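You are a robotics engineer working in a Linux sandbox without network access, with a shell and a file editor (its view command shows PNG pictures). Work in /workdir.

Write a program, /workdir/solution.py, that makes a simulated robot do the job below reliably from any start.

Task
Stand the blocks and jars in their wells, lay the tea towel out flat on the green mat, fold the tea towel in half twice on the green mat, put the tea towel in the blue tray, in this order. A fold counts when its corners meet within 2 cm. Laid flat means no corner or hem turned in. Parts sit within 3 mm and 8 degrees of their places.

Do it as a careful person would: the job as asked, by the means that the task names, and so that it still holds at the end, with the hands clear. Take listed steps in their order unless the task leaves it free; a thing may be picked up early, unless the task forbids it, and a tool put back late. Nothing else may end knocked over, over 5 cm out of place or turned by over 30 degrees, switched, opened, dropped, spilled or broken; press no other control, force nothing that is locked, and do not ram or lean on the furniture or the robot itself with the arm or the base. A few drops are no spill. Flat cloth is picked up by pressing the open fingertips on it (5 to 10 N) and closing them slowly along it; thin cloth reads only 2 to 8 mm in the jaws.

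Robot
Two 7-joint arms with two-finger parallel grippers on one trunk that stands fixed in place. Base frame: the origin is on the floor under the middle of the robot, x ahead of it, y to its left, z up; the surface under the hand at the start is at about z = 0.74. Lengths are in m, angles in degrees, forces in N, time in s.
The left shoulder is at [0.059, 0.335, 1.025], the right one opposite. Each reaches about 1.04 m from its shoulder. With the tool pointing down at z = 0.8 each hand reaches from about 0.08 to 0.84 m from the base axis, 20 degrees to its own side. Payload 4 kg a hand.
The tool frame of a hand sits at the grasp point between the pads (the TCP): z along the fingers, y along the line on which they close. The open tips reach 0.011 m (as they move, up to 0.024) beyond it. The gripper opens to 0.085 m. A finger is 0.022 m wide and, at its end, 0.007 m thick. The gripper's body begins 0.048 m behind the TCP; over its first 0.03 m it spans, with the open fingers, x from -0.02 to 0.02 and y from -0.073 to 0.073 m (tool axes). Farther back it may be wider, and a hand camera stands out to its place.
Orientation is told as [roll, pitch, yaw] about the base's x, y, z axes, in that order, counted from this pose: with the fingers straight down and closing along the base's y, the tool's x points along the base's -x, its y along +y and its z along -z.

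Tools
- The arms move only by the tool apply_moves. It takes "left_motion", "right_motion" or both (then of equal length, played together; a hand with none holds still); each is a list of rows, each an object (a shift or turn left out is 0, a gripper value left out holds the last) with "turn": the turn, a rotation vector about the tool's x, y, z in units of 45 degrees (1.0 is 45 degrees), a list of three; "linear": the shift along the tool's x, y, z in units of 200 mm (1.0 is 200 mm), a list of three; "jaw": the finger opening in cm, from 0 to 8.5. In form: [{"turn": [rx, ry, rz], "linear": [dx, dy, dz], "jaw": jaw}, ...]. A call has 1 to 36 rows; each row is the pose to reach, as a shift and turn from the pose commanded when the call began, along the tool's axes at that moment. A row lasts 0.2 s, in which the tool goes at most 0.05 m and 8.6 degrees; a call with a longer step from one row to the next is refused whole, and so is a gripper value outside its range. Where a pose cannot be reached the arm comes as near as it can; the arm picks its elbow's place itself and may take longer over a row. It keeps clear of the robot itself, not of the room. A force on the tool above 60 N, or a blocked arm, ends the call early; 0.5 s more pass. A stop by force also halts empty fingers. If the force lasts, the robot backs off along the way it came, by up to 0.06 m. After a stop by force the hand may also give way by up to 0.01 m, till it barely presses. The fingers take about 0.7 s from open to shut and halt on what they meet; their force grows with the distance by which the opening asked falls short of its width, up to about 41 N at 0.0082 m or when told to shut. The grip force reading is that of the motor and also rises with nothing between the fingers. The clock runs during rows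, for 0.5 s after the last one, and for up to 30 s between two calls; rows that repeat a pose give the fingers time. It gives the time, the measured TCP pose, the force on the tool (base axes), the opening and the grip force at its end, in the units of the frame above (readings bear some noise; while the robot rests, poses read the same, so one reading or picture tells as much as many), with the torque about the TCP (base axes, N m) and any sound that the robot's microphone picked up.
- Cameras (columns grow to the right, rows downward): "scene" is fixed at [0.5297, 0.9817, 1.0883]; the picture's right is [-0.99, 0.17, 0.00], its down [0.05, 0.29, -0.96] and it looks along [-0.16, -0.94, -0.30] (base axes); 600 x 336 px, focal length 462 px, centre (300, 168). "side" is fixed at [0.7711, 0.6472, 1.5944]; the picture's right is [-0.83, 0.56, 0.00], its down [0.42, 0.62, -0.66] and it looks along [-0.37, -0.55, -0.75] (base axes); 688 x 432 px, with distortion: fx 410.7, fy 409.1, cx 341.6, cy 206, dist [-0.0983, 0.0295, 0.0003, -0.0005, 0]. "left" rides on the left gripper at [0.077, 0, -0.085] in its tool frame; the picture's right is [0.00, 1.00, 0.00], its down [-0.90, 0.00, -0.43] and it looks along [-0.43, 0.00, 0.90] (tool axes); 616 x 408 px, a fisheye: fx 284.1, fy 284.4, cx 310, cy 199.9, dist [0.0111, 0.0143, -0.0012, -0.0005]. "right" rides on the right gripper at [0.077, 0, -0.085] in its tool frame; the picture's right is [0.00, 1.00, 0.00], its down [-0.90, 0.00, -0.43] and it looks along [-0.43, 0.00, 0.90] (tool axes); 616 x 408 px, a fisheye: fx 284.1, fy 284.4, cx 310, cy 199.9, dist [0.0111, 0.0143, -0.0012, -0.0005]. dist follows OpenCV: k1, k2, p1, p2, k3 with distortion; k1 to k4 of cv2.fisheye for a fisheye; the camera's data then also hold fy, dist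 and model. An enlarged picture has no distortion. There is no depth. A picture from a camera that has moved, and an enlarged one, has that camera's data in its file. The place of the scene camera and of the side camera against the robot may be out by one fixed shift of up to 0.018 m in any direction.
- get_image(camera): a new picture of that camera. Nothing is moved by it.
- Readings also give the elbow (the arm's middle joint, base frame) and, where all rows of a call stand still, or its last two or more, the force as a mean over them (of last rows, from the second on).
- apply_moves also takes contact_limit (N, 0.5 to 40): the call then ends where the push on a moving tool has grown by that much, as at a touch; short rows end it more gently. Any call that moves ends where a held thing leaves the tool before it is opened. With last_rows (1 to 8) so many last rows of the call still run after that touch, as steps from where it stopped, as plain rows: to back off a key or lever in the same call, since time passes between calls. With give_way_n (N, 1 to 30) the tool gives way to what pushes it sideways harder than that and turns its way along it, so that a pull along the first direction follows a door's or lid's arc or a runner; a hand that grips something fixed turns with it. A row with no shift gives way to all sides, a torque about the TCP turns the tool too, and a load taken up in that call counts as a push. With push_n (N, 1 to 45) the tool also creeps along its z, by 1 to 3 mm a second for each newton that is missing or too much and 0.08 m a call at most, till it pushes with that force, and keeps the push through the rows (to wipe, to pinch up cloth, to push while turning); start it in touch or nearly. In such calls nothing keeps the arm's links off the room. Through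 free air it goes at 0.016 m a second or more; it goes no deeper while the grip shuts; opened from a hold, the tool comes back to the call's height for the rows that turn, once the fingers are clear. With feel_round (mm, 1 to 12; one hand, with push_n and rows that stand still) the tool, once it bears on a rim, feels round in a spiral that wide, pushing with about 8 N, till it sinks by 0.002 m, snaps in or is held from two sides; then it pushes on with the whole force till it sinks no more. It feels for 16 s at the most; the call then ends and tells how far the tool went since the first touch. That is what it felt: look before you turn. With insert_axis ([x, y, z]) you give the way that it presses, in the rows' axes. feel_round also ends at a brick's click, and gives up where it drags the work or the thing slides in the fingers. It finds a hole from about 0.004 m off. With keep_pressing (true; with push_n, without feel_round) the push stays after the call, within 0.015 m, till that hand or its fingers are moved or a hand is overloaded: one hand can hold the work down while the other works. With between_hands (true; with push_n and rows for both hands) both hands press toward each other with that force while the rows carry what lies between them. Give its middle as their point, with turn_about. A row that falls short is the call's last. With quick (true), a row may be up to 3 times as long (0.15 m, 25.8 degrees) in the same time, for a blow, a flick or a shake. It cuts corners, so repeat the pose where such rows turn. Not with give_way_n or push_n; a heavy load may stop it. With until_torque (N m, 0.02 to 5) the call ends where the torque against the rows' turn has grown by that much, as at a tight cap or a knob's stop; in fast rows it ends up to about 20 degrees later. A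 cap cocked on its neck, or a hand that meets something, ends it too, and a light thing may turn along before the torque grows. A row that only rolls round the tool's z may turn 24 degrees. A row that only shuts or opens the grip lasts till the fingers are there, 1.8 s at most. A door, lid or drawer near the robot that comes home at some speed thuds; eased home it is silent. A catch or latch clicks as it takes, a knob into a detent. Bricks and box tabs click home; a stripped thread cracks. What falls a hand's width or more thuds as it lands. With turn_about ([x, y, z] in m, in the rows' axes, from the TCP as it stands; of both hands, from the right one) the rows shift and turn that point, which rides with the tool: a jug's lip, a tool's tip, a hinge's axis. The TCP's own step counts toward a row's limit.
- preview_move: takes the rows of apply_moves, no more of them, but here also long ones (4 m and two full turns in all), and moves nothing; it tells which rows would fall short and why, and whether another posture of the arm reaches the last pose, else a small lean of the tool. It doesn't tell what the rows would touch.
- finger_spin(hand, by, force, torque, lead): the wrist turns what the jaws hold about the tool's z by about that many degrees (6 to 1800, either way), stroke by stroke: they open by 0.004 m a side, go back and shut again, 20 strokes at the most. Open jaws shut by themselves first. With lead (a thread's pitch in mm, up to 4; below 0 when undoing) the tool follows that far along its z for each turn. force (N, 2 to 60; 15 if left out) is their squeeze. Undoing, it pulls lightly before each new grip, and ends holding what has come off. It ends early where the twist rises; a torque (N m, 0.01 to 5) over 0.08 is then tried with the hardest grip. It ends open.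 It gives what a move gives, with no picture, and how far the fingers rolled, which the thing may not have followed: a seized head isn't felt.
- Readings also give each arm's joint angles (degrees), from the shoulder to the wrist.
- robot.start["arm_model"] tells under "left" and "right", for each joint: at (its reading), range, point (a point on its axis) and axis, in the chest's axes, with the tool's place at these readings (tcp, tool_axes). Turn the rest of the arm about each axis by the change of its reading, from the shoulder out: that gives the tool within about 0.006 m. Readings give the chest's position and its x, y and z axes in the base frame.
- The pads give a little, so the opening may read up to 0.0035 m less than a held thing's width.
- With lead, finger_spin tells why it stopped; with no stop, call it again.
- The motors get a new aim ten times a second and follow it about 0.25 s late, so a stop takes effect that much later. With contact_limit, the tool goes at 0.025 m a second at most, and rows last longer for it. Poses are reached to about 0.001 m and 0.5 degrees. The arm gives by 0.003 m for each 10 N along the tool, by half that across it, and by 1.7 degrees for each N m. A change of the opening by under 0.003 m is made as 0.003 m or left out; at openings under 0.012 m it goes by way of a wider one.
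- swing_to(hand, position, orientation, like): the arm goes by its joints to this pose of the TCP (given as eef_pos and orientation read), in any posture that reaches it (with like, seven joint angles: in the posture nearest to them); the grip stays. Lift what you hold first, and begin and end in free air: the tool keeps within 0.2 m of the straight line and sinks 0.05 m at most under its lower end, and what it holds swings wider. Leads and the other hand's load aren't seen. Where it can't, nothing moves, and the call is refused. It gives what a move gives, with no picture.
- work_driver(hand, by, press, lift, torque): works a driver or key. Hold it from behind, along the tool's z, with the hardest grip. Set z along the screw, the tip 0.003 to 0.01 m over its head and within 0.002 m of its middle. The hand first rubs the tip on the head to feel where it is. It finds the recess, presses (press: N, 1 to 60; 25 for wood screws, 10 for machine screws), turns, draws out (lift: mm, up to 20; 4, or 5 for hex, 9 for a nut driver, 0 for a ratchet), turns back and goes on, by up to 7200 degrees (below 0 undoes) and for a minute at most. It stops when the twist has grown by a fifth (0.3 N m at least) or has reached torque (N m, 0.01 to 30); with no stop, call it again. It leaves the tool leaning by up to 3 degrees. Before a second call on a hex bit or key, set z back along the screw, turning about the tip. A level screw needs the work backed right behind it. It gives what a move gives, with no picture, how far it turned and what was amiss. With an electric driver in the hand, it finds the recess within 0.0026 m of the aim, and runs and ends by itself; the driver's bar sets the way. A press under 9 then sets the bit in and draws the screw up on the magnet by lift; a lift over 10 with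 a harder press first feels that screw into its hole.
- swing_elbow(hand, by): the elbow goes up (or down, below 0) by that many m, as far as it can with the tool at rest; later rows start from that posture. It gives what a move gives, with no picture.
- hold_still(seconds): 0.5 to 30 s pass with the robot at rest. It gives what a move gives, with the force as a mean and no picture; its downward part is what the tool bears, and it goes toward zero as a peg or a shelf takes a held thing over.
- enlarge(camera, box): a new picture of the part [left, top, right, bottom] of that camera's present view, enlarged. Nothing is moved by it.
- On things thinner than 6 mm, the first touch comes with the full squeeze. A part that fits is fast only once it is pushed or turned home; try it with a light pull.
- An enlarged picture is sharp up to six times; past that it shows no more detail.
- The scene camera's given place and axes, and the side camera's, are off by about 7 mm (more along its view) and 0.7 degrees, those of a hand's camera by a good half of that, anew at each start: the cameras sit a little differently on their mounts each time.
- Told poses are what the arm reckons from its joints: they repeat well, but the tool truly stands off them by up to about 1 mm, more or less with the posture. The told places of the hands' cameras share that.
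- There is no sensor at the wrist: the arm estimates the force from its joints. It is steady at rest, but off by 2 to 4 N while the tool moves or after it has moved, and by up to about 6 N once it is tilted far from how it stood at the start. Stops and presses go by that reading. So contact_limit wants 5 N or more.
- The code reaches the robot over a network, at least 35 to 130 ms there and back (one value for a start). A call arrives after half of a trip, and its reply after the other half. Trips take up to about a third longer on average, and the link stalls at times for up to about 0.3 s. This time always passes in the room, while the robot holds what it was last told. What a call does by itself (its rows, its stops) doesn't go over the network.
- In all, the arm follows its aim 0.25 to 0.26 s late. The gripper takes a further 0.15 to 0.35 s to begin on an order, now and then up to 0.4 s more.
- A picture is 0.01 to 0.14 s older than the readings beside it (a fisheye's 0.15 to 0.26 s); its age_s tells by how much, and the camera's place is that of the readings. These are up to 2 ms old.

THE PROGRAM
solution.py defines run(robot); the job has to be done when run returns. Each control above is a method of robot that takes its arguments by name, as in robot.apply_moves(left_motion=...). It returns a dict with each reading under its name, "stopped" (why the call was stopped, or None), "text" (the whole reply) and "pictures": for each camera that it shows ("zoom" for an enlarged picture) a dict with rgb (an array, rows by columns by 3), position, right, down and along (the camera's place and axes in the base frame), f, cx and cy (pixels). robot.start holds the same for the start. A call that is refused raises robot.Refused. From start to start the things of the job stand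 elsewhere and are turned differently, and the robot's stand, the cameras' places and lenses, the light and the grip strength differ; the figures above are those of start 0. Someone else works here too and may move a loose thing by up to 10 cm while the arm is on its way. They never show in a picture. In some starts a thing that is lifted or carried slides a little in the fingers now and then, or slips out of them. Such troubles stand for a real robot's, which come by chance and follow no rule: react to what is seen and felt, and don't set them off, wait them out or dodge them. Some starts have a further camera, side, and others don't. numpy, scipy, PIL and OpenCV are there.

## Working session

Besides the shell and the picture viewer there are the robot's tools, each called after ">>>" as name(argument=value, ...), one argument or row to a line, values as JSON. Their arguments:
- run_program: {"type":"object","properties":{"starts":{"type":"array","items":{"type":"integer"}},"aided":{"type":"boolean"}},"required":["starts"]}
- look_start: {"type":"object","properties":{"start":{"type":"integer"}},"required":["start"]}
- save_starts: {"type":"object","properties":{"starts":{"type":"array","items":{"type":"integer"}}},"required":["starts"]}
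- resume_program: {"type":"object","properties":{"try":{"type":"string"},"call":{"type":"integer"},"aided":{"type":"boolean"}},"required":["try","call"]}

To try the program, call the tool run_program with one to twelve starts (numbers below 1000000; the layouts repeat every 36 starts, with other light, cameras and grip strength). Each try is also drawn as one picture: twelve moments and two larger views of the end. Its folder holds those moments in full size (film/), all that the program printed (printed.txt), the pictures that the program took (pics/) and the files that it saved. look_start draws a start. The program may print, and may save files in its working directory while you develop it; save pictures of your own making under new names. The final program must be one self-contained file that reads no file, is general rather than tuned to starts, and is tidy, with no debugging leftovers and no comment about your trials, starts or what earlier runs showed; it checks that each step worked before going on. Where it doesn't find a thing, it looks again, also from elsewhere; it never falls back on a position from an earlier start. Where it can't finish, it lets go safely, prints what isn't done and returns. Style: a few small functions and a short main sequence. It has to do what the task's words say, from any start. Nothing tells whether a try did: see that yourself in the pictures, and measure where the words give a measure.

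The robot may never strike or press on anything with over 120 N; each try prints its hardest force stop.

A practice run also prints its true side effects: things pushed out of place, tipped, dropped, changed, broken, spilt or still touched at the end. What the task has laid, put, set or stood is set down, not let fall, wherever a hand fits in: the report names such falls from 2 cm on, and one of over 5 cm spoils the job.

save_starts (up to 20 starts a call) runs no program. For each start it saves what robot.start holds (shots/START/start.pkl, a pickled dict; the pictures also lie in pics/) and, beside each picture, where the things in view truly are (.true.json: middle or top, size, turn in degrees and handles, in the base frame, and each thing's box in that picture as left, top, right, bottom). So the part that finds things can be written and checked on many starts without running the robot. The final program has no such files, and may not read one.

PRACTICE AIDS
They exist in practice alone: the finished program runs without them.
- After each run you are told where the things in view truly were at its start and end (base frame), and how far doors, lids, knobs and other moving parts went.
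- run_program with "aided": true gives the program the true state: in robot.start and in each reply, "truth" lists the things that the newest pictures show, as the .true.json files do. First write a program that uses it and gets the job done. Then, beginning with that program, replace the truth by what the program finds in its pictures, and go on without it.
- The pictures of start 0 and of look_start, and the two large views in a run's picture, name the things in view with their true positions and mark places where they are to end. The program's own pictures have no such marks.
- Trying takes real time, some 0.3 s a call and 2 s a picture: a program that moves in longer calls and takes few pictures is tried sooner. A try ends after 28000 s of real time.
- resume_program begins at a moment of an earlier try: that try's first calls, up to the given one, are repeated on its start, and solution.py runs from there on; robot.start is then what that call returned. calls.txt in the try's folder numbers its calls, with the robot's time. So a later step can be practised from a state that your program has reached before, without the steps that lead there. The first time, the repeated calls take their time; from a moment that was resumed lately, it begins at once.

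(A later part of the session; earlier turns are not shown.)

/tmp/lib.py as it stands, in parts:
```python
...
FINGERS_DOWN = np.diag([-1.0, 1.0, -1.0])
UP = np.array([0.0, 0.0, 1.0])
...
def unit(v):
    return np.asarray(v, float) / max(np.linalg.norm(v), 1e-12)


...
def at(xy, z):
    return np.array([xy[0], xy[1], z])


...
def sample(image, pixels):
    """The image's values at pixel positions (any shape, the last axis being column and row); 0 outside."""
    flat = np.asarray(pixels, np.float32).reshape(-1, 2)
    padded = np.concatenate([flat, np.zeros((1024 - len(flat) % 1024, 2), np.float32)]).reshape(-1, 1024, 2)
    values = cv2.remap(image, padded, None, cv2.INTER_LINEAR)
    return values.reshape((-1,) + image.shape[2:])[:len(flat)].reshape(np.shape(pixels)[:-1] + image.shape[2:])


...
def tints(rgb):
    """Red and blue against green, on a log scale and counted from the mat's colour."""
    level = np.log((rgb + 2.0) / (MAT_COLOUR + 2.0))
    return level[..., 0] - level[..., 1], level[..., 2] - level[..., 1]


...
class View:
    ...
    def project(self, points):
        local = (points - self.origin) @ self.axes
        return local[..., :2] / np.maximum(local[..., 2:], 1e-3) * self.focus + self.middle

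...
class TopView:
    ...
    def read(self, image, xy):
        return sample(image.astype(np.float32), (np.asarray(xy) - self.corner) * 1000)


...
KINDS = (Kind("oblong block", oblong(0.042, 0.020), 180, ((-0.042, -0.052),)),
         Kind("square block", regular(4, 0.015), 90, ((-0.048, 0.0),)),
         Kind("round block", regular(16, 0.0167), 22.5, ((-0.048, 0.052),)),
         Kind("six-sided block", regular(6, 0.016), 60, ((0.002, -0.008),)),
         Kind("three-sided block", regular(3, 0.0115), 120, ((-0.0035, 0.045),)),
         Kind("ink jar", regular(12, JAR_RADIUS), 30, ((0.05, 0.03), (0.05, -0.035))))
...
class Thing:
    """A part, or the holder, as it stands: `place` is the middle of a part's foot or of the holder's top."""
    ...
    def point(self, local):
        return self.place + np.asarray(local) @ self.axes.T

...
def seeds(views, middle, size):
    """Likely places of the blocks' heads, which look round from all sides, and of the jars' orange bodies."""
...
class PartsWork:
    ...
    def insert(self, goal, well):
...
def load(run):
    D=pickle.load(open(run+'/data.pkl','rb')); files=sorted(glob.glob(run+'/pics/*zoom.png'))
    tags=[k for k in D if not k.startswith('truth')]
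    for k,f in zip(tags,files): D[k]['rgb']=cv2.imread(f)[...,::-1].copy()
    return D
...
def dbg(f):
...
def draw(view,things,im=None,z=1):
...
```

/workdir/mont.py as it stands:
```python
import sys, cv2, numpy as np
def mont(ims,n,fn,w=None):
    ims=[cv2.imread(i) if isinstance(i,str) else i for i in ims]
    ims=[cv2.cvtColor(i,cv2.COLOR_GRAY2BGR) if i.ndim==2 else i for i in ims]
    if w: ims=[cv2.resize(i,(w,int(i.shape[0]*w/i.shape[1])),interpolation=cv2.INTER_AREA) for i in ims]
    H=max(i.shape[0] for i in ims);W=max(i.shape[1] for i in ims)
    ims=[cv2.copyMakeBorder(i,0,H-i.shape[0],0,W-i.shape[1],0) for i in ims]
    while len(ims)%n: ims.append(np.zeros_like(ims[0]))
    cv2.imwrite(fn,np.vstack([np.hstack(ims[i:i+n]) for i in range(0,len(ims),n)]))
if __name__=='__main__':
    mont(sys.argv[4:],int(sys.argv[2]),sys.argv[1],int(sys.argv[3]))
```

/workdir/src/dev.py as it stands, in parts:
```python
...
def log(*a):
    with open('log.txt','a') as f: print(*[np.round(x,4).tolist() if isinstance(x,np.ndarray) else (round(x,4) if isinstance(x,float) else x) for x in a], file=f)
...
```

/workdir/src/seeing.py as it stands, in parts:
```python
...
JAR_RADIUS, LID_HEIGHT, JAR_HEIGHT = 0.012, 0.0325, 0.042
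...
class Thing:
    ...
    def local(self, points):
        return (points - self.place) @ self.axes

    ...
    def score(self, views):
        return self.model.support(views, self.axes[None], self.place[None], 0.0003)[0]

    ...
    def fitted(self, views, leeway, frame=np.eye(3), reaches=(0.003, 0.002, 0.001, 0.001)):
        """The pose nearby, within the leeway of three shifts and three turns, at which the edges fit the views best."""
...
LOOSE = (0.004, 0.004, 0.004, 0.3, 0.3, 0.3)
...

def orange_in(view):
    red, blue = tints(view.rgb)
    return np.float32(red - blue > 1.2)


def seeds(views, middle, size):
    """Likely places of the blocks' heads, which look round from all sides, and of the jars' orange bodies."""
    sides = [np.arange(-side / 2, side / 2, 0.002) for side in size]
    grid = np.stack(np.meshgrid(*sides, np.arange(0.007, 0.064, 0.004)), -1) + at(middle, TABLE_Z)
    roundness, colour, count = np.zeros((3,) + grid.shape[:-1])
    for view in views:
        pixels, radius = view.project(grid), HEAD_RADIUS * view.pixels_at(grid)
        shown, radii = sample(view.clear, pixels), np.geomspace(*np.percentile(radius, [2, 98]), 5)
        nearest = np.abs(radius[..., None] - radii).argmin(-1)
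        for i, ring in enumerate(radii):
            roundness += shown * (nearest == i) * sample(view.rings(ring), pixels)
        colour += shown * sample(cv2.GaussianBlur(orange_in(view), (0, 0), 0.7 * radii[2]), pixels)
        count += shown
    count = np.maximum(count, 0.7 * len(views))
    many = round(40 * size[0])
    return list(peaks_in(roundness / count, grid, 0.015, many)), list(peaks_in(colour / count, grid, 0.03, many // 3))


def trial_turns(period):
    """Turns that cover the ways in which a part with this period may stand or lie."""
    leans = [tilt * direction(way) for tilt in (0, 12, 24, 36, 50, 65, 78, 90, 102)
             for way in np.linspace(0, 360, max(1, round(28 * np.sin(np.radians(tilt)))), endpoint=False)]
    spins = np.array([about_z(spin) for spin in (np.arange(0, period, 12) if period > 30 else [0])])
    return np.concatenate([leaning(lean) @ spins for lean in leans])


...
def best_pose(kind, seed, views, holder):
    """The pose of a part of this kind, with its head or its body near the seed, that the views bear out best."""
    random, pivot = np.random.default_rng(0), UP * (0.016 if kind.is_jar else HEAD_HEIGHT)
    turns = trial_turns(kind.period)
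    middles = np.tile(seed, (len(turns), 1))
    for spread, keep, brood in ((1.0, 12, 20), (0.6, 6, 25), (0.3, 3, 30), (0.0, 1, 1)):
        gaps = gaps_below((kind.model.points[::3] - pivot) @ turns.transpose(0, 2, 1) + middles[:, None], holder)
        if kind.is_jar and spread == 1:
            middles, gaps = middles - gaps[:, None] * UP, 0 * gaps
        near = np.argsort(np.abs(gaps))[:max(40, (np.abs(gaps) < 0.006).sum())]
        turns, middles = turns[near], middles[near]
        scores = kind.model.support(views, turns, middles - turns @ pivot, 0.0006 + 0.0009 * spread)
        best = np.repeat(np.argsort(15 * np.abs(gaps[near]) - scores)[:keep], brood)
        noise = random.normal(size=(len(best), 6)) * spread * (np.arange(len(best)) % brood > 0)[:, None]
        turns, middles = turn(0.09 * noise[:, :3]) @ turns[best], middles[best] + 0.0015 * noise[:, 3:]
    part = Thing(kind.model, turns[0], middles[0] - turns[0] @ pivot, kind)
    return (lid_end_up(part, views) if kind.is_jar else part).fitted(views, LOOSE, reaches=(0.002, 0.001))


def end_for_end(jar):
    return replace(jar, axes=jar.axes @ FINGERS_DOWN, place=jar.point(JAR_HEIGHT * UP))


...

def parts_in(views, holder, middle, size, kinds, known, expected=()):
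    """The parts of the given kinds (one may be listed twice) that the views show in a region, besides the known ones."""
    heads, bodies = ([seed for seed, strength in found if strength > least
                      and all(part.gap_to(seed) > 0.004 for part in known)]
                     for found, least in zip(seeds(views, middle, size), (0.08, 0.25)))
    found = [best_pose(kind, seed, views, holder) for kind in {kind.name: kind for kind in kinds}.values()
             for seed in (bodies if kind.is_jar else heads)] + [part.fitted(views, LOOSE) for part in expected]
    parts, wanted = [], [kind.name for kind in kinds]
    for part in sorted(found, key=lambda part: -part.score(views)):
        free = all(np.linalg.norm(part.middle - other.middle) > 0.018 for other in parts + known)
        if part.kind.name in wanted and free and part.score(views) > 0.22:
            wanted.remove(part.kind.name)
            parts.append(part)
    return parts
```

```bash
cd /workdir && cat src/off.py lib.sh; for R in runs/044_*; do echo -n "${R##*start}: "; python3 - $R <<'E'
import sys,re
s=''
for l in open(sys.argv[1]+'/log.txt'):
    if l.startswith('PLAN'): s+=' |'+l.split()[1][:3]
    if l.startswith('lowered'):
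        v=eval(re.search(r'\[.*?\]',l).group(0)); s+=' %.0f'%v[2]
    if l.startswith('TROUBLE'): s+=' T'
    if l.startswith('== PARTS'): break
print(s)
E
done
```

```text
# offline helpers
import pickle,glob,json,sys,time,cv2,numpy as np
from mont import mont
np.set_printoptions(precision=4,suppress=True,linewidth=200)
def load(run):
    D=pickle.load(open(run+'/data.pkl','rb')); files=sorted(glob.glob(run+'/pics/*zoom.png'))
    tags=[k for k in D if not k.startswith('truth')]
    for k,f in zip(tags,files): D[k]['rgb']=cv2.imread(f)[...,::-1].copy()
    return D
def pic(f):
    d=json.load(open(f[:-4]+'.json')); d={k:np.array(v) if isinstance(v,list) else v for k,v in d.items()}; d['rgb']=cv2.imread(f)[...,::-1].copy(); return d
RUNS=sorted(r[:-9] for r in glob.glob('runs/01[34]_*/data.pkl'))
def bgr(x): return np.clip(x,0,255).astype(np.uint8)[...,::-1].copy()
def show(top): return bgr(top.rgb).transpose(1,0,2)[::-1,::-1].copy()   # x up, y left
def spx(top,xy):
    p=(np.asarray(xy)[:2]-top.corner)*1000; return (int(round(top.rgb.shape[0]-1-p[1])),int(round(top.rgb.shape[1]-1-p[0])))
def balanced(p,mount=np.zeros(6)):
    v=View(p); return View(p,mount,MAT_COLOUR/np.median(v.rgb[green_patch(v)],0))
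def dbg(f):
    d=pickle.load(open(f,'rb')); run=f.rsplit('/',1)[0]
    if run not in _P: _P[run]=[(x,np.array(json.load(open(x))['position'])) for x in sorted(glob.glob(run+'/pics/*zoom.json'))]
    V=[]; tool=Pose(**d['tool'])
    for (p,) in d['views']:
        x=min(_P[run],key=lambda e:np.linalg.norm(e[1]-p['position'])+1e-4*abs(json.load(open(e[0]))['cx']-p['cx']) if np.linalg.norm(e[1]-p['position'])<0.001 else 9)[0]
        p=dict(p,rgb=cv2.imread(x[:-5]+'.png')[...,::-1].copy())
        A=np.column_stack([p[k] for k in ('right','down','along')])@np.array([[0,-.9,-.43],[1,0,0],[0,-.43,.9]]).T
        t=pose_from(p['position']-A@[0.077,0,-0.085],A,0) if len(d['views'])>1 else tool
        V.append(View(p,d['mount'],d['gain'],hand_boxes(t,d['width'])[:4]))
    K={k.name:k for k in KINDS}
    d.update(views=V,tool=tool,parts=[Thing(K[n].model,a,p,K[n]) for n,a,p in d['parts']],holder=Thing(holder_model(WELLS),*d['holder']))
    return d
_P={}
cd /workdir; cat src/core.py src/vision.py src/seeing.py $(ls src/parts.py 2>/dev/null) src/towel.py > /tmp/lib.py; echo "def log(*a): print(*a)" >> /tmp/lib.py; cat src/off.py >> /tmp/lib.py
cat >> /tmp/lib.py <<'F'
def draw(view,things,im=None,z=1):
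    im=bgr(view.rgb) if im is None else im
    im[view.clear<0.5]//=2
    im=cv2.resize(im,None,fx=z,fy=z,interpolation=cv2.INTER_CUBIC)
    for t in things:
        _,_,px,n=t.model.sighted(view,t.axes[None],t.place[None])
        for p,q in zip((px+0.5)*z-0.5,n):
            d=left_of(q)*1.5*z**0.5; cv2.line(im,tuple(np.int32((p-d)*16).tolist()),tuple(np.int32((p+d)*16).tolist()),(255,0,0),1,cv2.LINE_AA,4)
    return im
def oview(d,C): return View(d,*C,hand_boxes(pose_from(d['tool'],d['axes'],0),WIDE)[:4])
F
253:  |rou 11 11 -1 |ink -1 |six 13 13 12 12 12 12 12 12 14 13 13 13 12 2 |obl -1 |ink T |thr 11 11 11 11 11 11 11 11 11 11 11 11 11 11 11 11 11 11 -0 T |squ -1 |ink -1 |thr 5
261:  |six -1 |ink -1 |thr -1 |obl 11 10 -1 |rou 10 11 -1 |ink -1 |squ -1
262:  |ink -1 |squ -1 |ink -1 |obl -1 |rou 15 15 15 15 15 15 15 15 15 15 15 15 15 15 15 15 15 15 4 T |six -1 |thr -1 |rou -1
273:  |six -1 |obl -1 |rou -1 |squ 10 11 -1 |thr -1 |ink -1 |ink 2 |ink -1
274:  |six 10 -0 |obl -2 |ink -1 |rou -1 |squ -1 |ink -1 |thr -1
278:  |rou -1 |thr -1 |six 1 |ink -1 |squ -1 |obl 11 9 8 |ink -1 |ink 1 |ink -1 |obl 1
281:  |rou 11 11 -1 |obl -1 |six -1 |thr -1 |ink -2 |squ -0 |ink T
283:  |ink -1 |ink -1 |rou T |six -1 |squ -1 |thr 11 11 -1 |obl 14 14 14 14 14 14 14 14 14 14 14 14 14 14 14 14 14 14 4 T |rou 11 11 11 10 11 11 11 11 11 11 11 11 11 -1 T |obl 2
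284:  |squ -1 |rou -1 |six -1 |ink -1 |obl -1 |thr -1 |ink 0 |ink 1 |ink 1
285:  |squ -1 |rou -1 |obl 10 10 9 9 9 8 7 |six -1 |ink -1 |thr -1 |ink -1 |obl -0
287:  |obl -1 |rou -1 |six -1 |ink T |ink -1 |squ 10 11 10 11 -1 |thr 10 9 9 9 9 9 9 9 8 7 |ink -1 T T
292:  |squ -0 |rou -1 |six -1 |obl -1 |ink -1 |thr 10 11 -1 |ink 3 |ink -1
```

```bash
cd /workdir && ls runs/044_start281/ | head -80 | tr '\n' ' '; grep -n "ink" runs/044_start281/log.txt | cut -c1-150 | head -30
```

```text
b346.jpg b347.jpg b374.jpg b375.jpg calls.txt film film.png log.txt p044_survey.jpg p044_survey.pkl p050_loose.jpg p050_loose.pkl p053_hover.jpg p053_hover.pkl p058_held.jpg p058_held.pkl p075_loose.jpg p075_loose.pkl p078_hover.jpg p078_hover.pkl p083_held.jpg p083_held.pkl p096_loose.jpg p096_loose.pkl p099_hover.jpg p099_hover.pkl p104_held.jpg p104_held.pkl p117_loose.jpg p117_loose.pkl p120_hover.jpg p120_hover.pkl p125_held.jpg p125_held.pkl p138_loose.jpg p138_loose.pkl p141_hover.jpg p141_hover.pkl p146_held.jpg p146_held.pkl p159_loose.jpg p159_loose.pkl p162_hover.jpg p162_hover.pkl p167_held.jpg p167_held.pkl p182_loose.jpg p182_loose.pkl p185_hover.jpg p185_hover.pkl p200_wells.jpg p200_wells.pkl p208_survey.jpg p208_survey.pkl p214_wells.jpg p214_wells.pkl p222_survey.jpg p222_survey.pkl p228_wells.jpg p228_wells.pkl p236_survey.jpg p236_survey.pkl p242_wells.jpg p242_wells.pkl pics printed.txt solution.py t248.jpg t260.jpg t276.jpg t282.jpg t302.jpg t316.jpg t335.jpg t337.jpg t352.jpg t361.jpg t388.jpg 48:survey 44 ink j tilt 5 sc 0.58 | ink j tilt 0 d [1.1, 0.1, 0.4] yaw 0.8
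54:survey 44 ink j tilt 79 sc 0.34 | ink j tilt 90 d [1.3, -13.3, 4.5] yaw 8.4
175:loose 138 ink j tilt 1 sc 0.53 | ink j tilt 0 d [-0.5, -0.2, 0.2] yaw -2.4
176:PLAN ink jar 30 (-162, [0.0, 0.0]) (-164, [0.0, -0.0])
180:hover 141 ink j tilt 0 sc 0.57 | ink j tilt 0 d [-1.2, 0.0, -0.2] yaw 2.6
187:held 146 ink j tilt 0 sc 0.00 | ink j tilt 0 d [-1.2, 0.0, -1.2] yaw 2.9
231:loose 182 ink j tilt 77 sc 0.42 | ink j tilt 90 d [0.2, -12.7, 4.3] yaw 0.9
232:PLAN ink jar 30 (-90, [0.0, 57.0]) (-266, [-1.0, 20.0])
236:hover 185 ink j tilt 77 sc 0.31 | ink j tilt 90 d [-0.6, -13.6, 4.3] yaw -0.1
259:WELL ink jar 0.5028 0.3531 0.3452
260:WELL ink jar 0.0659 0.0259 0.0322
282:WELL ink jar 0.5714 0.359 0.3695
283:WELL ink jar 0.0857 0.057 0.0235
305:WELL ink jar 0.5258 0.3464 0.3643
306:WELL ink jar 0.0911 0.0617 0.0262
328:WELL ink jar 0.5261 0.3684 0.3622
329:WELL ink jar 0.0711 0.0392 0.0192
330:PARTS FAILED not in a well: ink jar
```

```bash
cd /workdir && ls runs/044_start281/pics | head -8; ls shots | tr '\n' ' '; ls shots/0 shots/0/pics; python3 -c "
import json,glob
f=glob.glob('shots/0/pics/*side*.true.json')[0]
d=json.load(open(f))
for t in (d if isinstance(d,list) else d['things']): print({k:v for k,v in t.items() if k in('name','centre','yaw','size')})
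"
```

```text
000_left.json
000_left.png
000_right.json
000_right.png
000_scene.json
000_scene.png
000_side.json
000_side.png
0 1 10 11 12 13 14 15 16 17 18 19 2 20 21 22 23 24 25 26 27 28 29 3 30 31 32 33 34 35 36 37 4 40 41 5 6 7 8 9 shots/0:
pics
start.pkl

shots/0/pics:
000_left.json
000_left.png
000_left.true.json
000_right.json
000_right.png
000_right.true.json
000_scene.json
000_scene.png
000_scene.true.json
000_side.json
000_side.png
000_side.true.json
{'name': 'round printing block', 'centre': [0.477, 0.361, 0.769], 'size': [0.034, 0.034, 0.04], 'yaw': 76.0}
{'name': 'square printing block', 'centre': [0.401, 0.518, 0.769], 'size': [0.03, 0.03, 0.04], 'yaw': 77.0}
{'name': 'oblong printing block', 'centre': [0.473, 0.445, 0.769], 'size': [0.02, 0.042, 0.04], 'yaw': -82.0}
{'name': 'three-sided printing block', 'centre': [0.382, 0.391, 0.769], 'size': [0.04, 0.034, 0.04], 'yaw': -40.0}
{'name': 'six-sided printing block', 'centre': [0.463, 0.507, 0.769], 'size': [0.037, 0.032, 0.04], 'yaw': -78.0}
{'name': 'ink jar', 'centre': [0.418, 0.445, 0.77], 'size': [0.024, 0.024, 0.042], 'yaw': -90.0}
{'name': 'ink jar', 'centre': [0.371, 0.456, 0.77], 'size': [0.024, 0.024, 0.042], 'yaw': -80.0}
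{'name': 'tea towel', 'centre': [0.538, 0.082, 0.761]}
{'name': 'green mat', 'size': [0.54, 0.37], 'yaw': -90.0}
{'name': 'linen tray', 'size': [0.274, 0.209], 'yaw': -88.0}
{'name': 'printing set board', 'centre': [0.513, 0.445, 0.748], 'size': [0.19, 0.345, 0.016], 'yaw': -90.0}
{'name': 'printing block holder', 'centre': [0.598, 0.445, 0.758], 'size': [0.16, 0.15, 0.018], 'yaw': -90.0}
```

>>> save_starts(
  starts=[278,281,274,253,261,284,287,292,283,285,262,273],
)

```text
shots/278: start.pkl, pics/000_scene.true.json, pics/000_right.true.json, pics/000_left.true.json, pics/000_side.true.json
shots/281: start.pkl, pics/000_scene.true.json, pics/000_right.true.json, pics/000_left.true.json, pics/000_side.true.json
shots/274: start.pkl, pics/000_scene.true.json, pics/000_right.true.json, pics/000_left.true.json, pics/000_side.true.json
shots/253: start.pkl, pics/000_scene.true.json, pics/000_right.true.json, pics/000_left.true.json, pics/000_side.true.json
shots/261: start.pkl, pics/000_scene.true.json, pics/000_right.true.json, pics/000_left.true.json, pics/000_side.true.json
shots/284: start.pkl, pics/000_scene.true.json, pics/000_right.true.json, pics/000_left.true.json, pics/000_side.true.json
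shots/287: start.pkl, pics/000_scene.true.json, pics/000_right.true.json, pics/000_left.true.json, pics/000_side.true.json
shots/292: start.pkl, pics/000_scene.true.json, pics/000_right.true.json, pics/000_left.true.json, pics/000_side.true.json
shots/283: start.pkl, pics/000_scene.true.json, pics/000_right.true.json, pics/000_left.true.json, pics/000_side.true.json
shots/285: start.pkl, pics/000_scene.true.json, pics/000_right.true.json, pics/000_left.true.json, pics/000_side.true.json
shots/262: start.pkl, pics/000_scene.true.json, pics/000_right.true.json, pics/000_left.true.json, pics/000_side.true.json
shots/273: start.pkl, pics/000_scene.true.json, pics/000_right.true.json, pics/000_left.true.json, pics/000_side.true.json
```

```bash
cd /workdir && bash lib.sh && cat > /tmp/a.py <<'E'
import sys; sys.path.insert(0,'/workdir'); exec(open('/tmp/lib.py').read())
import re
rows=[]
for R in sorted(glob.glob('runs/044_*')):
    S=R.split('start')[-1]
    T=[t for f in glob.glob(f'shots/{S}/pics/*.true.json') for t in (lambda d:d if isinstance(d,list) else d['things'])(json.load(open(f))) if t['name']=='printing block holder'][0]
    L=open(R+'/log.txt').read()
    for f in sorted(glob.glob(R+'/p*_held.pkl')):
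        d=pickle.load(open(f,'rb')); n=int(re.search(r'p(\d+)_',f).group(1))
        name,A,p=d['parts'][0]; k=[k for k in KINDS if k.name==name][0]; P=Thing(k.model,A,p,k)
        c=P.point([0.0057*(k.period==120),0,0.021 if k.is_jar else 0.02])
        if not d['truth']: continue
        q=min(d['truth'],key=lambda t:np.linalg.norm(t['centre']-c))
        ep=(c-q['centre'])*1000; eh=(d['holder'][1][:2]-T['centre'][:2])*1000
        seg=L[L.index('held %d '%n):]; seg=seg[:min([seg.index(w) for w in ('PLAN','WELL') if w in seg])]
        hs=[round(eval(x)[2]) for x in re.findall(r'lowered (\[.*?\])',seg)]
        print(S,name[:3],'yaw',round(d['tool']['yaw']),'lean',d['tool']['lean'].round().astype(int),'ep',ep.round(1),'tilt',q['tilt'],'eh',eh.round(1),'err',(eh-ep[:2]).round(1),hs[:5]) if len(hs)>1 else None
        rows.append([*ep,*eh,len(hs),d['tool']['yaw']])
r=np.array(rows); ok=r[:,5]==1
print(len(r),'ok ep,eh mean',r[ok].mean(0).round(2),'sd',r[ok].std(0).round(2)); g=(r[:,5]>1)&(r[:,5]<6); print(r[g].mean(0).round(2))
print(np.percentile(r[:,6],[5,25,50,75,95]))
E
python3 /tmp/a.py
```

```text
253 rou yaw -150 lean [0 0] ep [ 0.9  0.5 -0.3] tilt 0 eh [ 1.3 -0.6] err [ 0.4 -1.1] [11, 11, -1]
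253 six yaw -153 lean [0 0] ep [-0.  -0.3  2.7] tilt 8 eh [ 0.5 -0.2] err [0.6 0.1] [13, 13, 12, 12, 12]
253 thr yaw -173 lean [-10  -1] ep [ 8.9  4.4 -0.2] tilt 1 eh [0.2 0.2] err [-8.7 -4.2] [11, 11, 11, 11, 11]
261 obl yaw -155 lean [0 0] ep [-0.3  0.4  0. ] tilt 0 eh [ 0.2 -0.4] err [ 0.5 -0.8] [11, 10, -1]
261 rou yaw -157 lean [0 0] ep [0.  1.1 0.3] tilt 1 eh [-0.2 -0.9] err [-0.2 -2. ] [10, 11, -1]
262 rou yaw -144 lean [0 0] ep [5.7 4.5 3.8] tilt 1 eh [ 1.4 -0.2] err [-4.4 -4.7] [15, 15, 15, 15, 15]
273 squ yaw -132 lean [0 0] ep [ 0.9  1.  -0.2] tilt 0 eh [1.2 0.5] err [ 0.3 -0.5] [10, 11, -1]
274 six yaw -166 lean [0 0] ep [1.6 1.  0.3] tilt 1 eh [ 1.6 -0.2] err [-0.  -1.2] [10, 0]
278 obl yaw -183 lean [-10   1] ep [ 0.3  0.9 -0. ] tilt 2 eh [-0.  0.] err [-0.3 -0.9] [11, 9, 8]
281 rou yaw -159 lean [0 0] ep [-0.8 -0.3 -0.1] tilt 1 eh [ 0.  -0.5] err [ 0.8 -0.1] [11, 11, -1]
283 thr yaw -172 lean [0 0] ep [ 7.7 -5.   0.7] tilt 1 eh [ 0.4 -0.7] err [-7.3  4.3] [11, 11, -1]
283 obl yaw -134 lean [0 0] ep [-3.8 -5.3  2.8] tilt 0 eh [-0.1 -2.1] err [3.8 3.3] [14, 14, 14, 14, 14]
283 rou yaw -149 lean [0 0] ep [-1.1  0.3 -0.5] tilt 1 eh [ 0.6 -1.9] err [ 1.7 -2.2] [11, 11, 11, 10, 11]
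285 obl yaw -182 lean [0 0] ep [-0.4 -0.3 -0.3] tilt 0 eh [ 0.6 -0.3] err [ 0.9 -0.1] [10, 10, 9, 9, 9]
287 squ yaw -175 lean [0 0] ep [0.3 0.1 0.2] tilt 0 eh [0.2 0.6] err [-0.1  0.5] [10, 11, 10, 11, -1]
287 thr yaw -196 lean [-10   3] ep [-0.6  0.6  0.2] tilt 1 eh [-0.3 -0.3] err [ 0.3 -0.9] [10, 9, 9, 9, 9]
292 thr yaw -180 lean [-10   0] ep [-0.9  0.5 -0.6] tilt 1 eh [ 1.6 -0.3] err [ 2.5 -0.8] [10, 11, -1]
89 ok ep,eh mean [   0.68    0.24    0.09    0.42   -0.1     1.   -166.56] sd [ 2.81  1.57  0.8   0.79  0.58  0.   17.34]
[   0.97    0.01    0.03    0.64   -0.23    3.1  -163.04]
[-192.3347 -177.0003 -166.9913 -155.2997 -138.1997]
```

```bash
cd /workdir && ls runs/044_start287/p*.jpg | tail -9; grep -n "^survey\|^none\|^WELL\|TROUBLE\|^loose" runs/044_start287/log.txt | tail -32 | cut -c1-140; python3 mont.py v/m.png 1 1500 $(ls runs/044_start287/p*none.jpg | tail -1) runs/044_start281/p182_loose.jpg
```

```text
runs/044_start287/p236_hover.jpg
runs/044_start287/p241_held.jpg
runs/044_start287/p254_wells.jpg
runs/044_start287/p262_survey.jpg
runs/044_start287/p268_none.jpg
runs/044_start287/p274_wells.jpg
runs/044_start287/p282_survey.jpg
runs/044_start287/p288_none.jpg
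runs/044_start287/p294_wells.jpg
288:WELL three-sided block 0.1557 0.1358 0.0821
289:WELL ink jar 0.5818 0.3648 0.3469
290:WELL ink jar 0.0929 0.0389 -0.0141
299:survey 227 ink j tilt 1 sc 0.56 | ink j tilt 0 d [-0.4, -0.2, 1.1] yaw -0.4
306:loose 233 ink j tilt 1 sc 0.56 | ink j tilt 0 d [-0.5, -0.5, -0.2] yaw -9.7
334:WELL oblong block 0.5162 0.196 0.173
335:WELL square block 0.5225 0.2434 0.1674
336:WELL round block 0.4541 0.2162 0.1937
337:WELL six-sided block 0.4923 0.2601 0.1889
338:WELL three-sided block 0.1421 0.1043 0.0604
339:WELL ink jar 0.5137 0.3771 0.3555
340:WELL ink jar 0.5324 0.3552 0.321
349:survey 262 three tilt 28 sc 0.26 | round tilt 0 d [-16.9, 19.8, 15.6] yaw -11.4
356:none 268 nothing
357:TROUBLE a part is not where it was seen
365:WELL oblong block 0.5092 0.217 0.1881
366:WELL square block 0.5238 0.2721 0.1722
367:WELL round block 0.4709 0.2189 0.1945
368:WELL six-sided block 0.505 0.2841 0.2056
369:WELL three-sided block 0.1783 0.1198 0.0878
370:WELL ink jar 0.5279 0.3675 0.3501
371:WELL ink jar 0.5327 0.3513 0.3335
380:survey 282 three tilt 28 sc 0.27 | round tilt 0 d [-14.8, 20.1, 14.2] yaw -11.5
387:none 288 nothing
388:TROUBLE a part is not where it was seen
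396:WELL oblong block 0.5218 0.2121 0.1831
397:WELL square block 0.5316 0.2923 0.1781
398:WELL round block 0.456 0.2408 0.2085
399:WELL six-sided block 0.5076 0.3161 0.219
400:WELL three-sided block 0.1168 0.1086 0.1133
401:WELL ink jar 0.5608 0.3901 0.3562
402:WELL ink jar 0.5493 0.3605 0.3418
```

View /workdir/v/m.png

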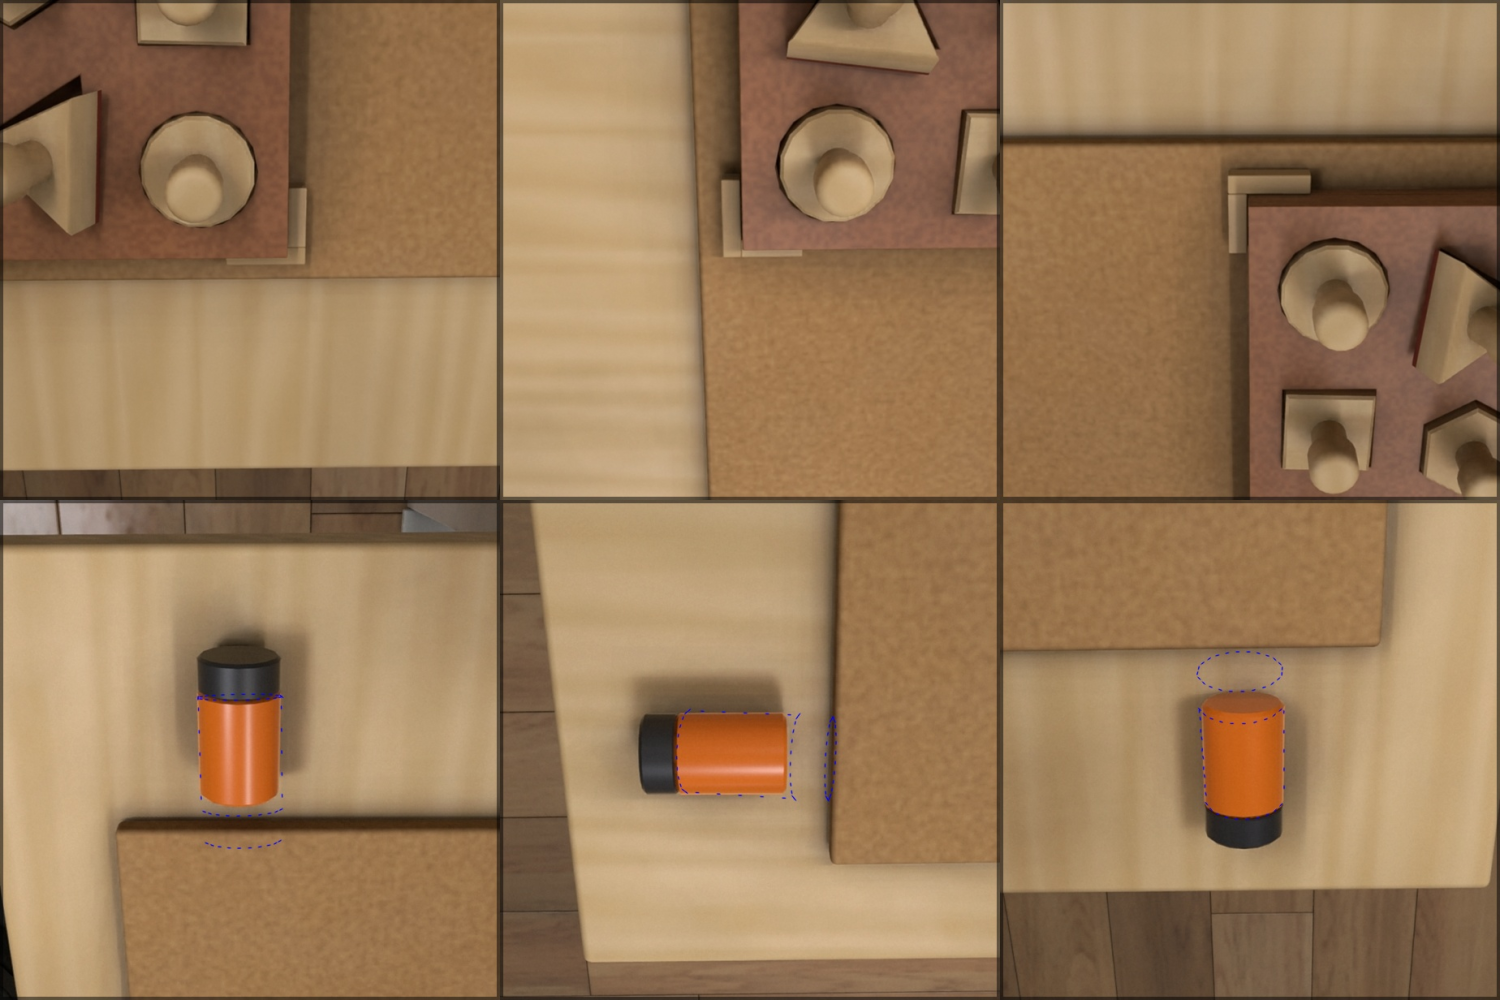

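```bash
cd /workdir && python3 - <<'E'
import re
s=open('src/seeing.py').read()
a=s.index('def end_for_end(jar):'); b=s.index('def parts_in(')
s=s[:a]+'''def end_for_end(jar, height=JAR_HEIGHT):
    return replace(jar, axes=jar.axes @ FINGERS_DOWN, place=jar.point(height * UP))


def lid_end_up(jar, views):
    """The jar, turned end for end about its own middle or its body's if the orange body and dark lid fit better so."""
    def fit(option):
        total = 0.0
        for view in views:
            sight = unit(option.local(view.origin))
            flank = at(unit(sight[:2]), 0)
            spots = [0 * UP, *(JAR_RADIUS * flank + z * UP for z in (0.004, 0.028, 0.037)), JAR_HEIGHT * UP]
            colours = sample(view.rgb, view.project(option.point(spots)))
            as_expected = np.where([True, True, True, False, False], is_orange(colours), colours.max(1) < 90)
            total += as_expected @ [max(-sight[2], 0), *[sight @ flank] * 3, max(sight[2], 0)]
        return total

    flipped = end_for_end(jar)
    lying = [end_for_end(jar, LID_HEIGHT), end_for_end(flipped, 2 * JAR_HEIGHT - LID_HEIGHT)] * int(45 < jar.tilt < 135)
    return max([jar, flipped, *lying], key=fit)


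'''+s[b:]
s=s.replace('''def orange_in(view):
    red, blue = tints(view.rgb)
    return np.float32(red - blue > 1.2)''','''def is_orange(rgb):
    red, blue = tints(rgb)
    return red - blue > 1.2''').replace('cv2.GaussianBlur(orange_in(view), (0, 0)','cv2.GaussianBlur(np.float32(is_orange(view.rgb)), (0, 0)')
open('src/seeing.py','w').write(s)
E
bash lib.sh && cat > /tmp/a.py <<'E'
import sys; sys.path.insert(0,'/workdir'); exec(open('/tmp/lib.py').read())
d=dbg('runs/044_start287/p294_wells.pkl'); V=d['views']
t=time.time(); P=parts_in(V,d['holder'],d['holder'].place,(0.28,0.34),[KINDS[4]],d['parts']); print([(p.tilt,p.score(V),p.place) for p in P],time.time()-t,[(q['centre'],q['tilt']) for q in d['truth'] if 'three' in q['name']])
bad=0;n=0
for f in sorted(glob.glob('runs/04[34]_*/p*_loose.pkl')+glob.glob('runs/03*/p*_loose.pkl')):
    r=pickle.load(open(f,'rb'))
    if r['parts'][0][0]!='ink jar': continue
    d=dbg(f); V=d['views']; p=d['parts'][0]
    q=min([t for t in d['truth'] if 'ink' in t['name']],key=lambda t:np.linalg.norm(t['centre']-p.point(UP*0.021)),default=None)
    if q is None: continue
    P=parts_in(V,d['holder'],p.middle,(0.09,0.09),[KINDS[5]],[])
    P=[x.fitted(V,LOOSE) for x in P]; n+=1
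    o=[(round(x.tilt),round(x.score(V),2),((x.point(UP*0.021)-q['centre'])*1000).round(1)) for x in P]
    if not P or q['tilt']>20 or np.linalg.norm(o[0][2])>3 or abs(o[0][0]-q['tilt'])>10: print(f,q['tilt'],o)
print(n)
E
python3 /tmp/a.py
```

```text
[(np.float64(25.42347232492522), np.float64(0.5241772376274216), array([0.4886, 0.4903, 0.7662]))] 2.405543804168701 [([0.502, 0.49, 0.78], 26)]
runs/044_start273/p182_loose.pkl 90 [(88, np.float64(0.51), array([ 0.4,  1. , -1.3]))]
runs/044_start278/p182_loose.pkl 90 [(89, np.float64(0.6), array([-0.2, -0.5, -1.8]))]
runs/044_start278/p202_loose.pkl 90 [(86, np.float64(0.6), array([-0.4, -0.3, -2.2]))]
runs/044_start281/p182_loose.pkl 90 [(89, np.float64(0.51), array([-0.5, -0.5, -0.6]))]
runs/044_start283/p050_loose.pkl 0 [(0, np.float64(0.49), array([-13.5, -43.6,   1.4]))]
runs/044_start284/p178_loose.pkl 90 [(91, np.float64(0.61), array([ 0.9,  0.6, -1.7]))]
runs/044_start284/p200_loose.pkl 90 [(156, np.float64(0.26), array([ 1. ,  7. , 12.8]))]
runs/044_start285/p146_loose.pkl 0 [(1, np.float64(0.6), array([-53.7,  -0.7,  -0.6]))]
runs/044_start287/p113_loose.pkl 0 [(1, np.float64(0.59), array([-53.6,   0. ,   0.5]))]
runs/044_start292/p182_loose.pkl 90 [(91, np.float64(0.62), array([ 0.3,  0.1, -2.1]))]
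32
```

```bash
cd /workdir && cat > /tmp/a.py <<'E'
import sys; sys.path.insert(0,'/workdir'); exec(open('/tmp/lib.py').read())
d=dbg('runs/044_start284/p200_loose.pkl'); V=d['views']; p=d['parts'][0]
print(p.place,p.tilt,p.score(V),seeds(V,p.middle,(0.09,0.09))[1])
P=parts_in(V,d['holder'],p.middle,(0.09,0.09),[KINDS[5]],[])
cv2.imwrite('v/m.png',np.hstack([cv2.resize(draw(v,P),(450,450)) for v in V]))
E
python3 /tmp/a.py
```

```text
[0.6548 0.3441 0.7505] 90.21210045240844 0.6853920109176096 [(array([0.6557, 0.3321, 0.747 ]), np.float64(0.8369288841883341))]
```

View /workdir/v/m.png

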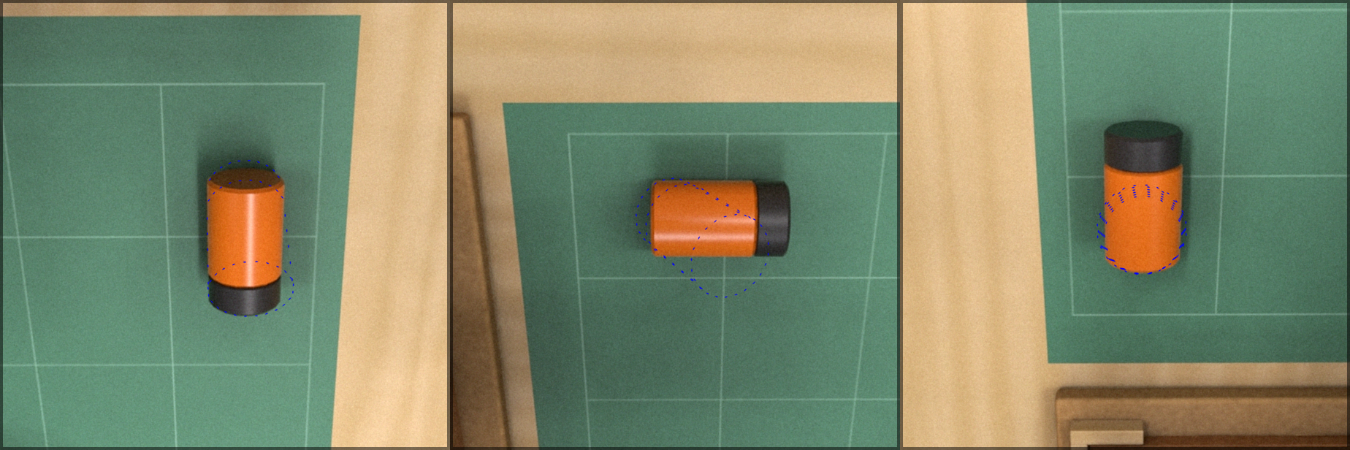

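```bash
cd /workdir && python3 - <<'E'
s=open('src/seeing.py').read()
s=s.replace('''    turns = trial_turns(kind.period)
    middles = np.tile(seed, (len(turns), 1))
''','''    turns = np.tile(trial_turns(kind.period), (10 if kind.is_jar else 1, 1, 1))
    middles = seed + random.normal(size=(len(turns), 3)) * 0.003 * kind.is_jar
''')
open('src/seeing.py','w').write(s)
E
bash lib.sh && cat > /tmp/a.py <<'E'
import sys; sys.path.insert(0,'/workdir'); exec(open('/tmp/lib.py').read())
n=0; t0=time.time()
for f in sorted(glob.glob('runs/0[34]*/p*_loose.pkl')+glob.glob('runs/0[34]*/p04*_survey.pkl')):
    r=pickle.load(open(f,'rb'))
    if not any(p[0]=='ink jar' for p in r['parts']) or not r['truth']: continue
    d=dbg(f); V=d['views']; p=d['parts'][0]; sv='survey' in f
    mid=d['holder'].point([-0.16,0,0]) if sv else p.middle
    P=parts_in(V,d['holder'],mid,(0.28,0.34) if sv else (0.09,0.09),[KINDS[5]]*(1+sv),[]); 
    if len(P)<1+sv: print(f,'missing')
    for x in P:
        q=min([t for t in d['truth'] if 'ink' in t['name']],key=lambda t:np.linalg.norm(t['centre']-x.point(UP*0.021))); n+=1
        e=((x.point(UP*0.021)-q['centre'])*1000).round(1)
        if q['tilt']>20 or np.linalg.norm(e)>3 or abs(x.tilt-q['tilt'])>10: print(f[5:],q['tilt'],round(x.tilt),round(x.score(V),2),e)
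print(n,time.time()-t0)
E
python3 /tmp/a.py
```

```text
044_start273/p044_survey.pkl 90 90 0.51 [ 1.1  0.5 -0. ]
044_start273/p182_loose.pkl 90 88 0.53 [ 0.5  1.  -1.2]
044_start278/p044_survey.pkl 90 91 0.51 [-0.4 -1.  -1.7]
044_start278/p182_loose.pkl 90 89 0.59 [-0.2 -0.6 -1.9]
044_start278/p202_loose.pkl 90 88 0.63 [-0.7 -0.3 -2.2]
044_start281/p044_survey.pkl 90 89 0.59 [-0.4 -0.1 -2.2]
044_start281/p182_loose.pkl 90 89 0.49 [-0.4 -0.6 -0.3]
044_start284/p044_survey.pkl 90 92 0.48 [ 1.1  0.2 -0.4]
044_start284/p178_loose.pkl 90 91 0.59 [ 0.9  0.6 -1.6]
044_start284/p200_loose.pkl 90 90 0.68 [ 0.7  0.1 -1.7]
044_start292/p044_survey.pkl 90 92 0.61 [ 0.4 -0.  -1.6]
044_start292/p182_loose.pkl 90 91 0.65 [ 0.3 -0.  -1.7]
56 98.92966651916504
```

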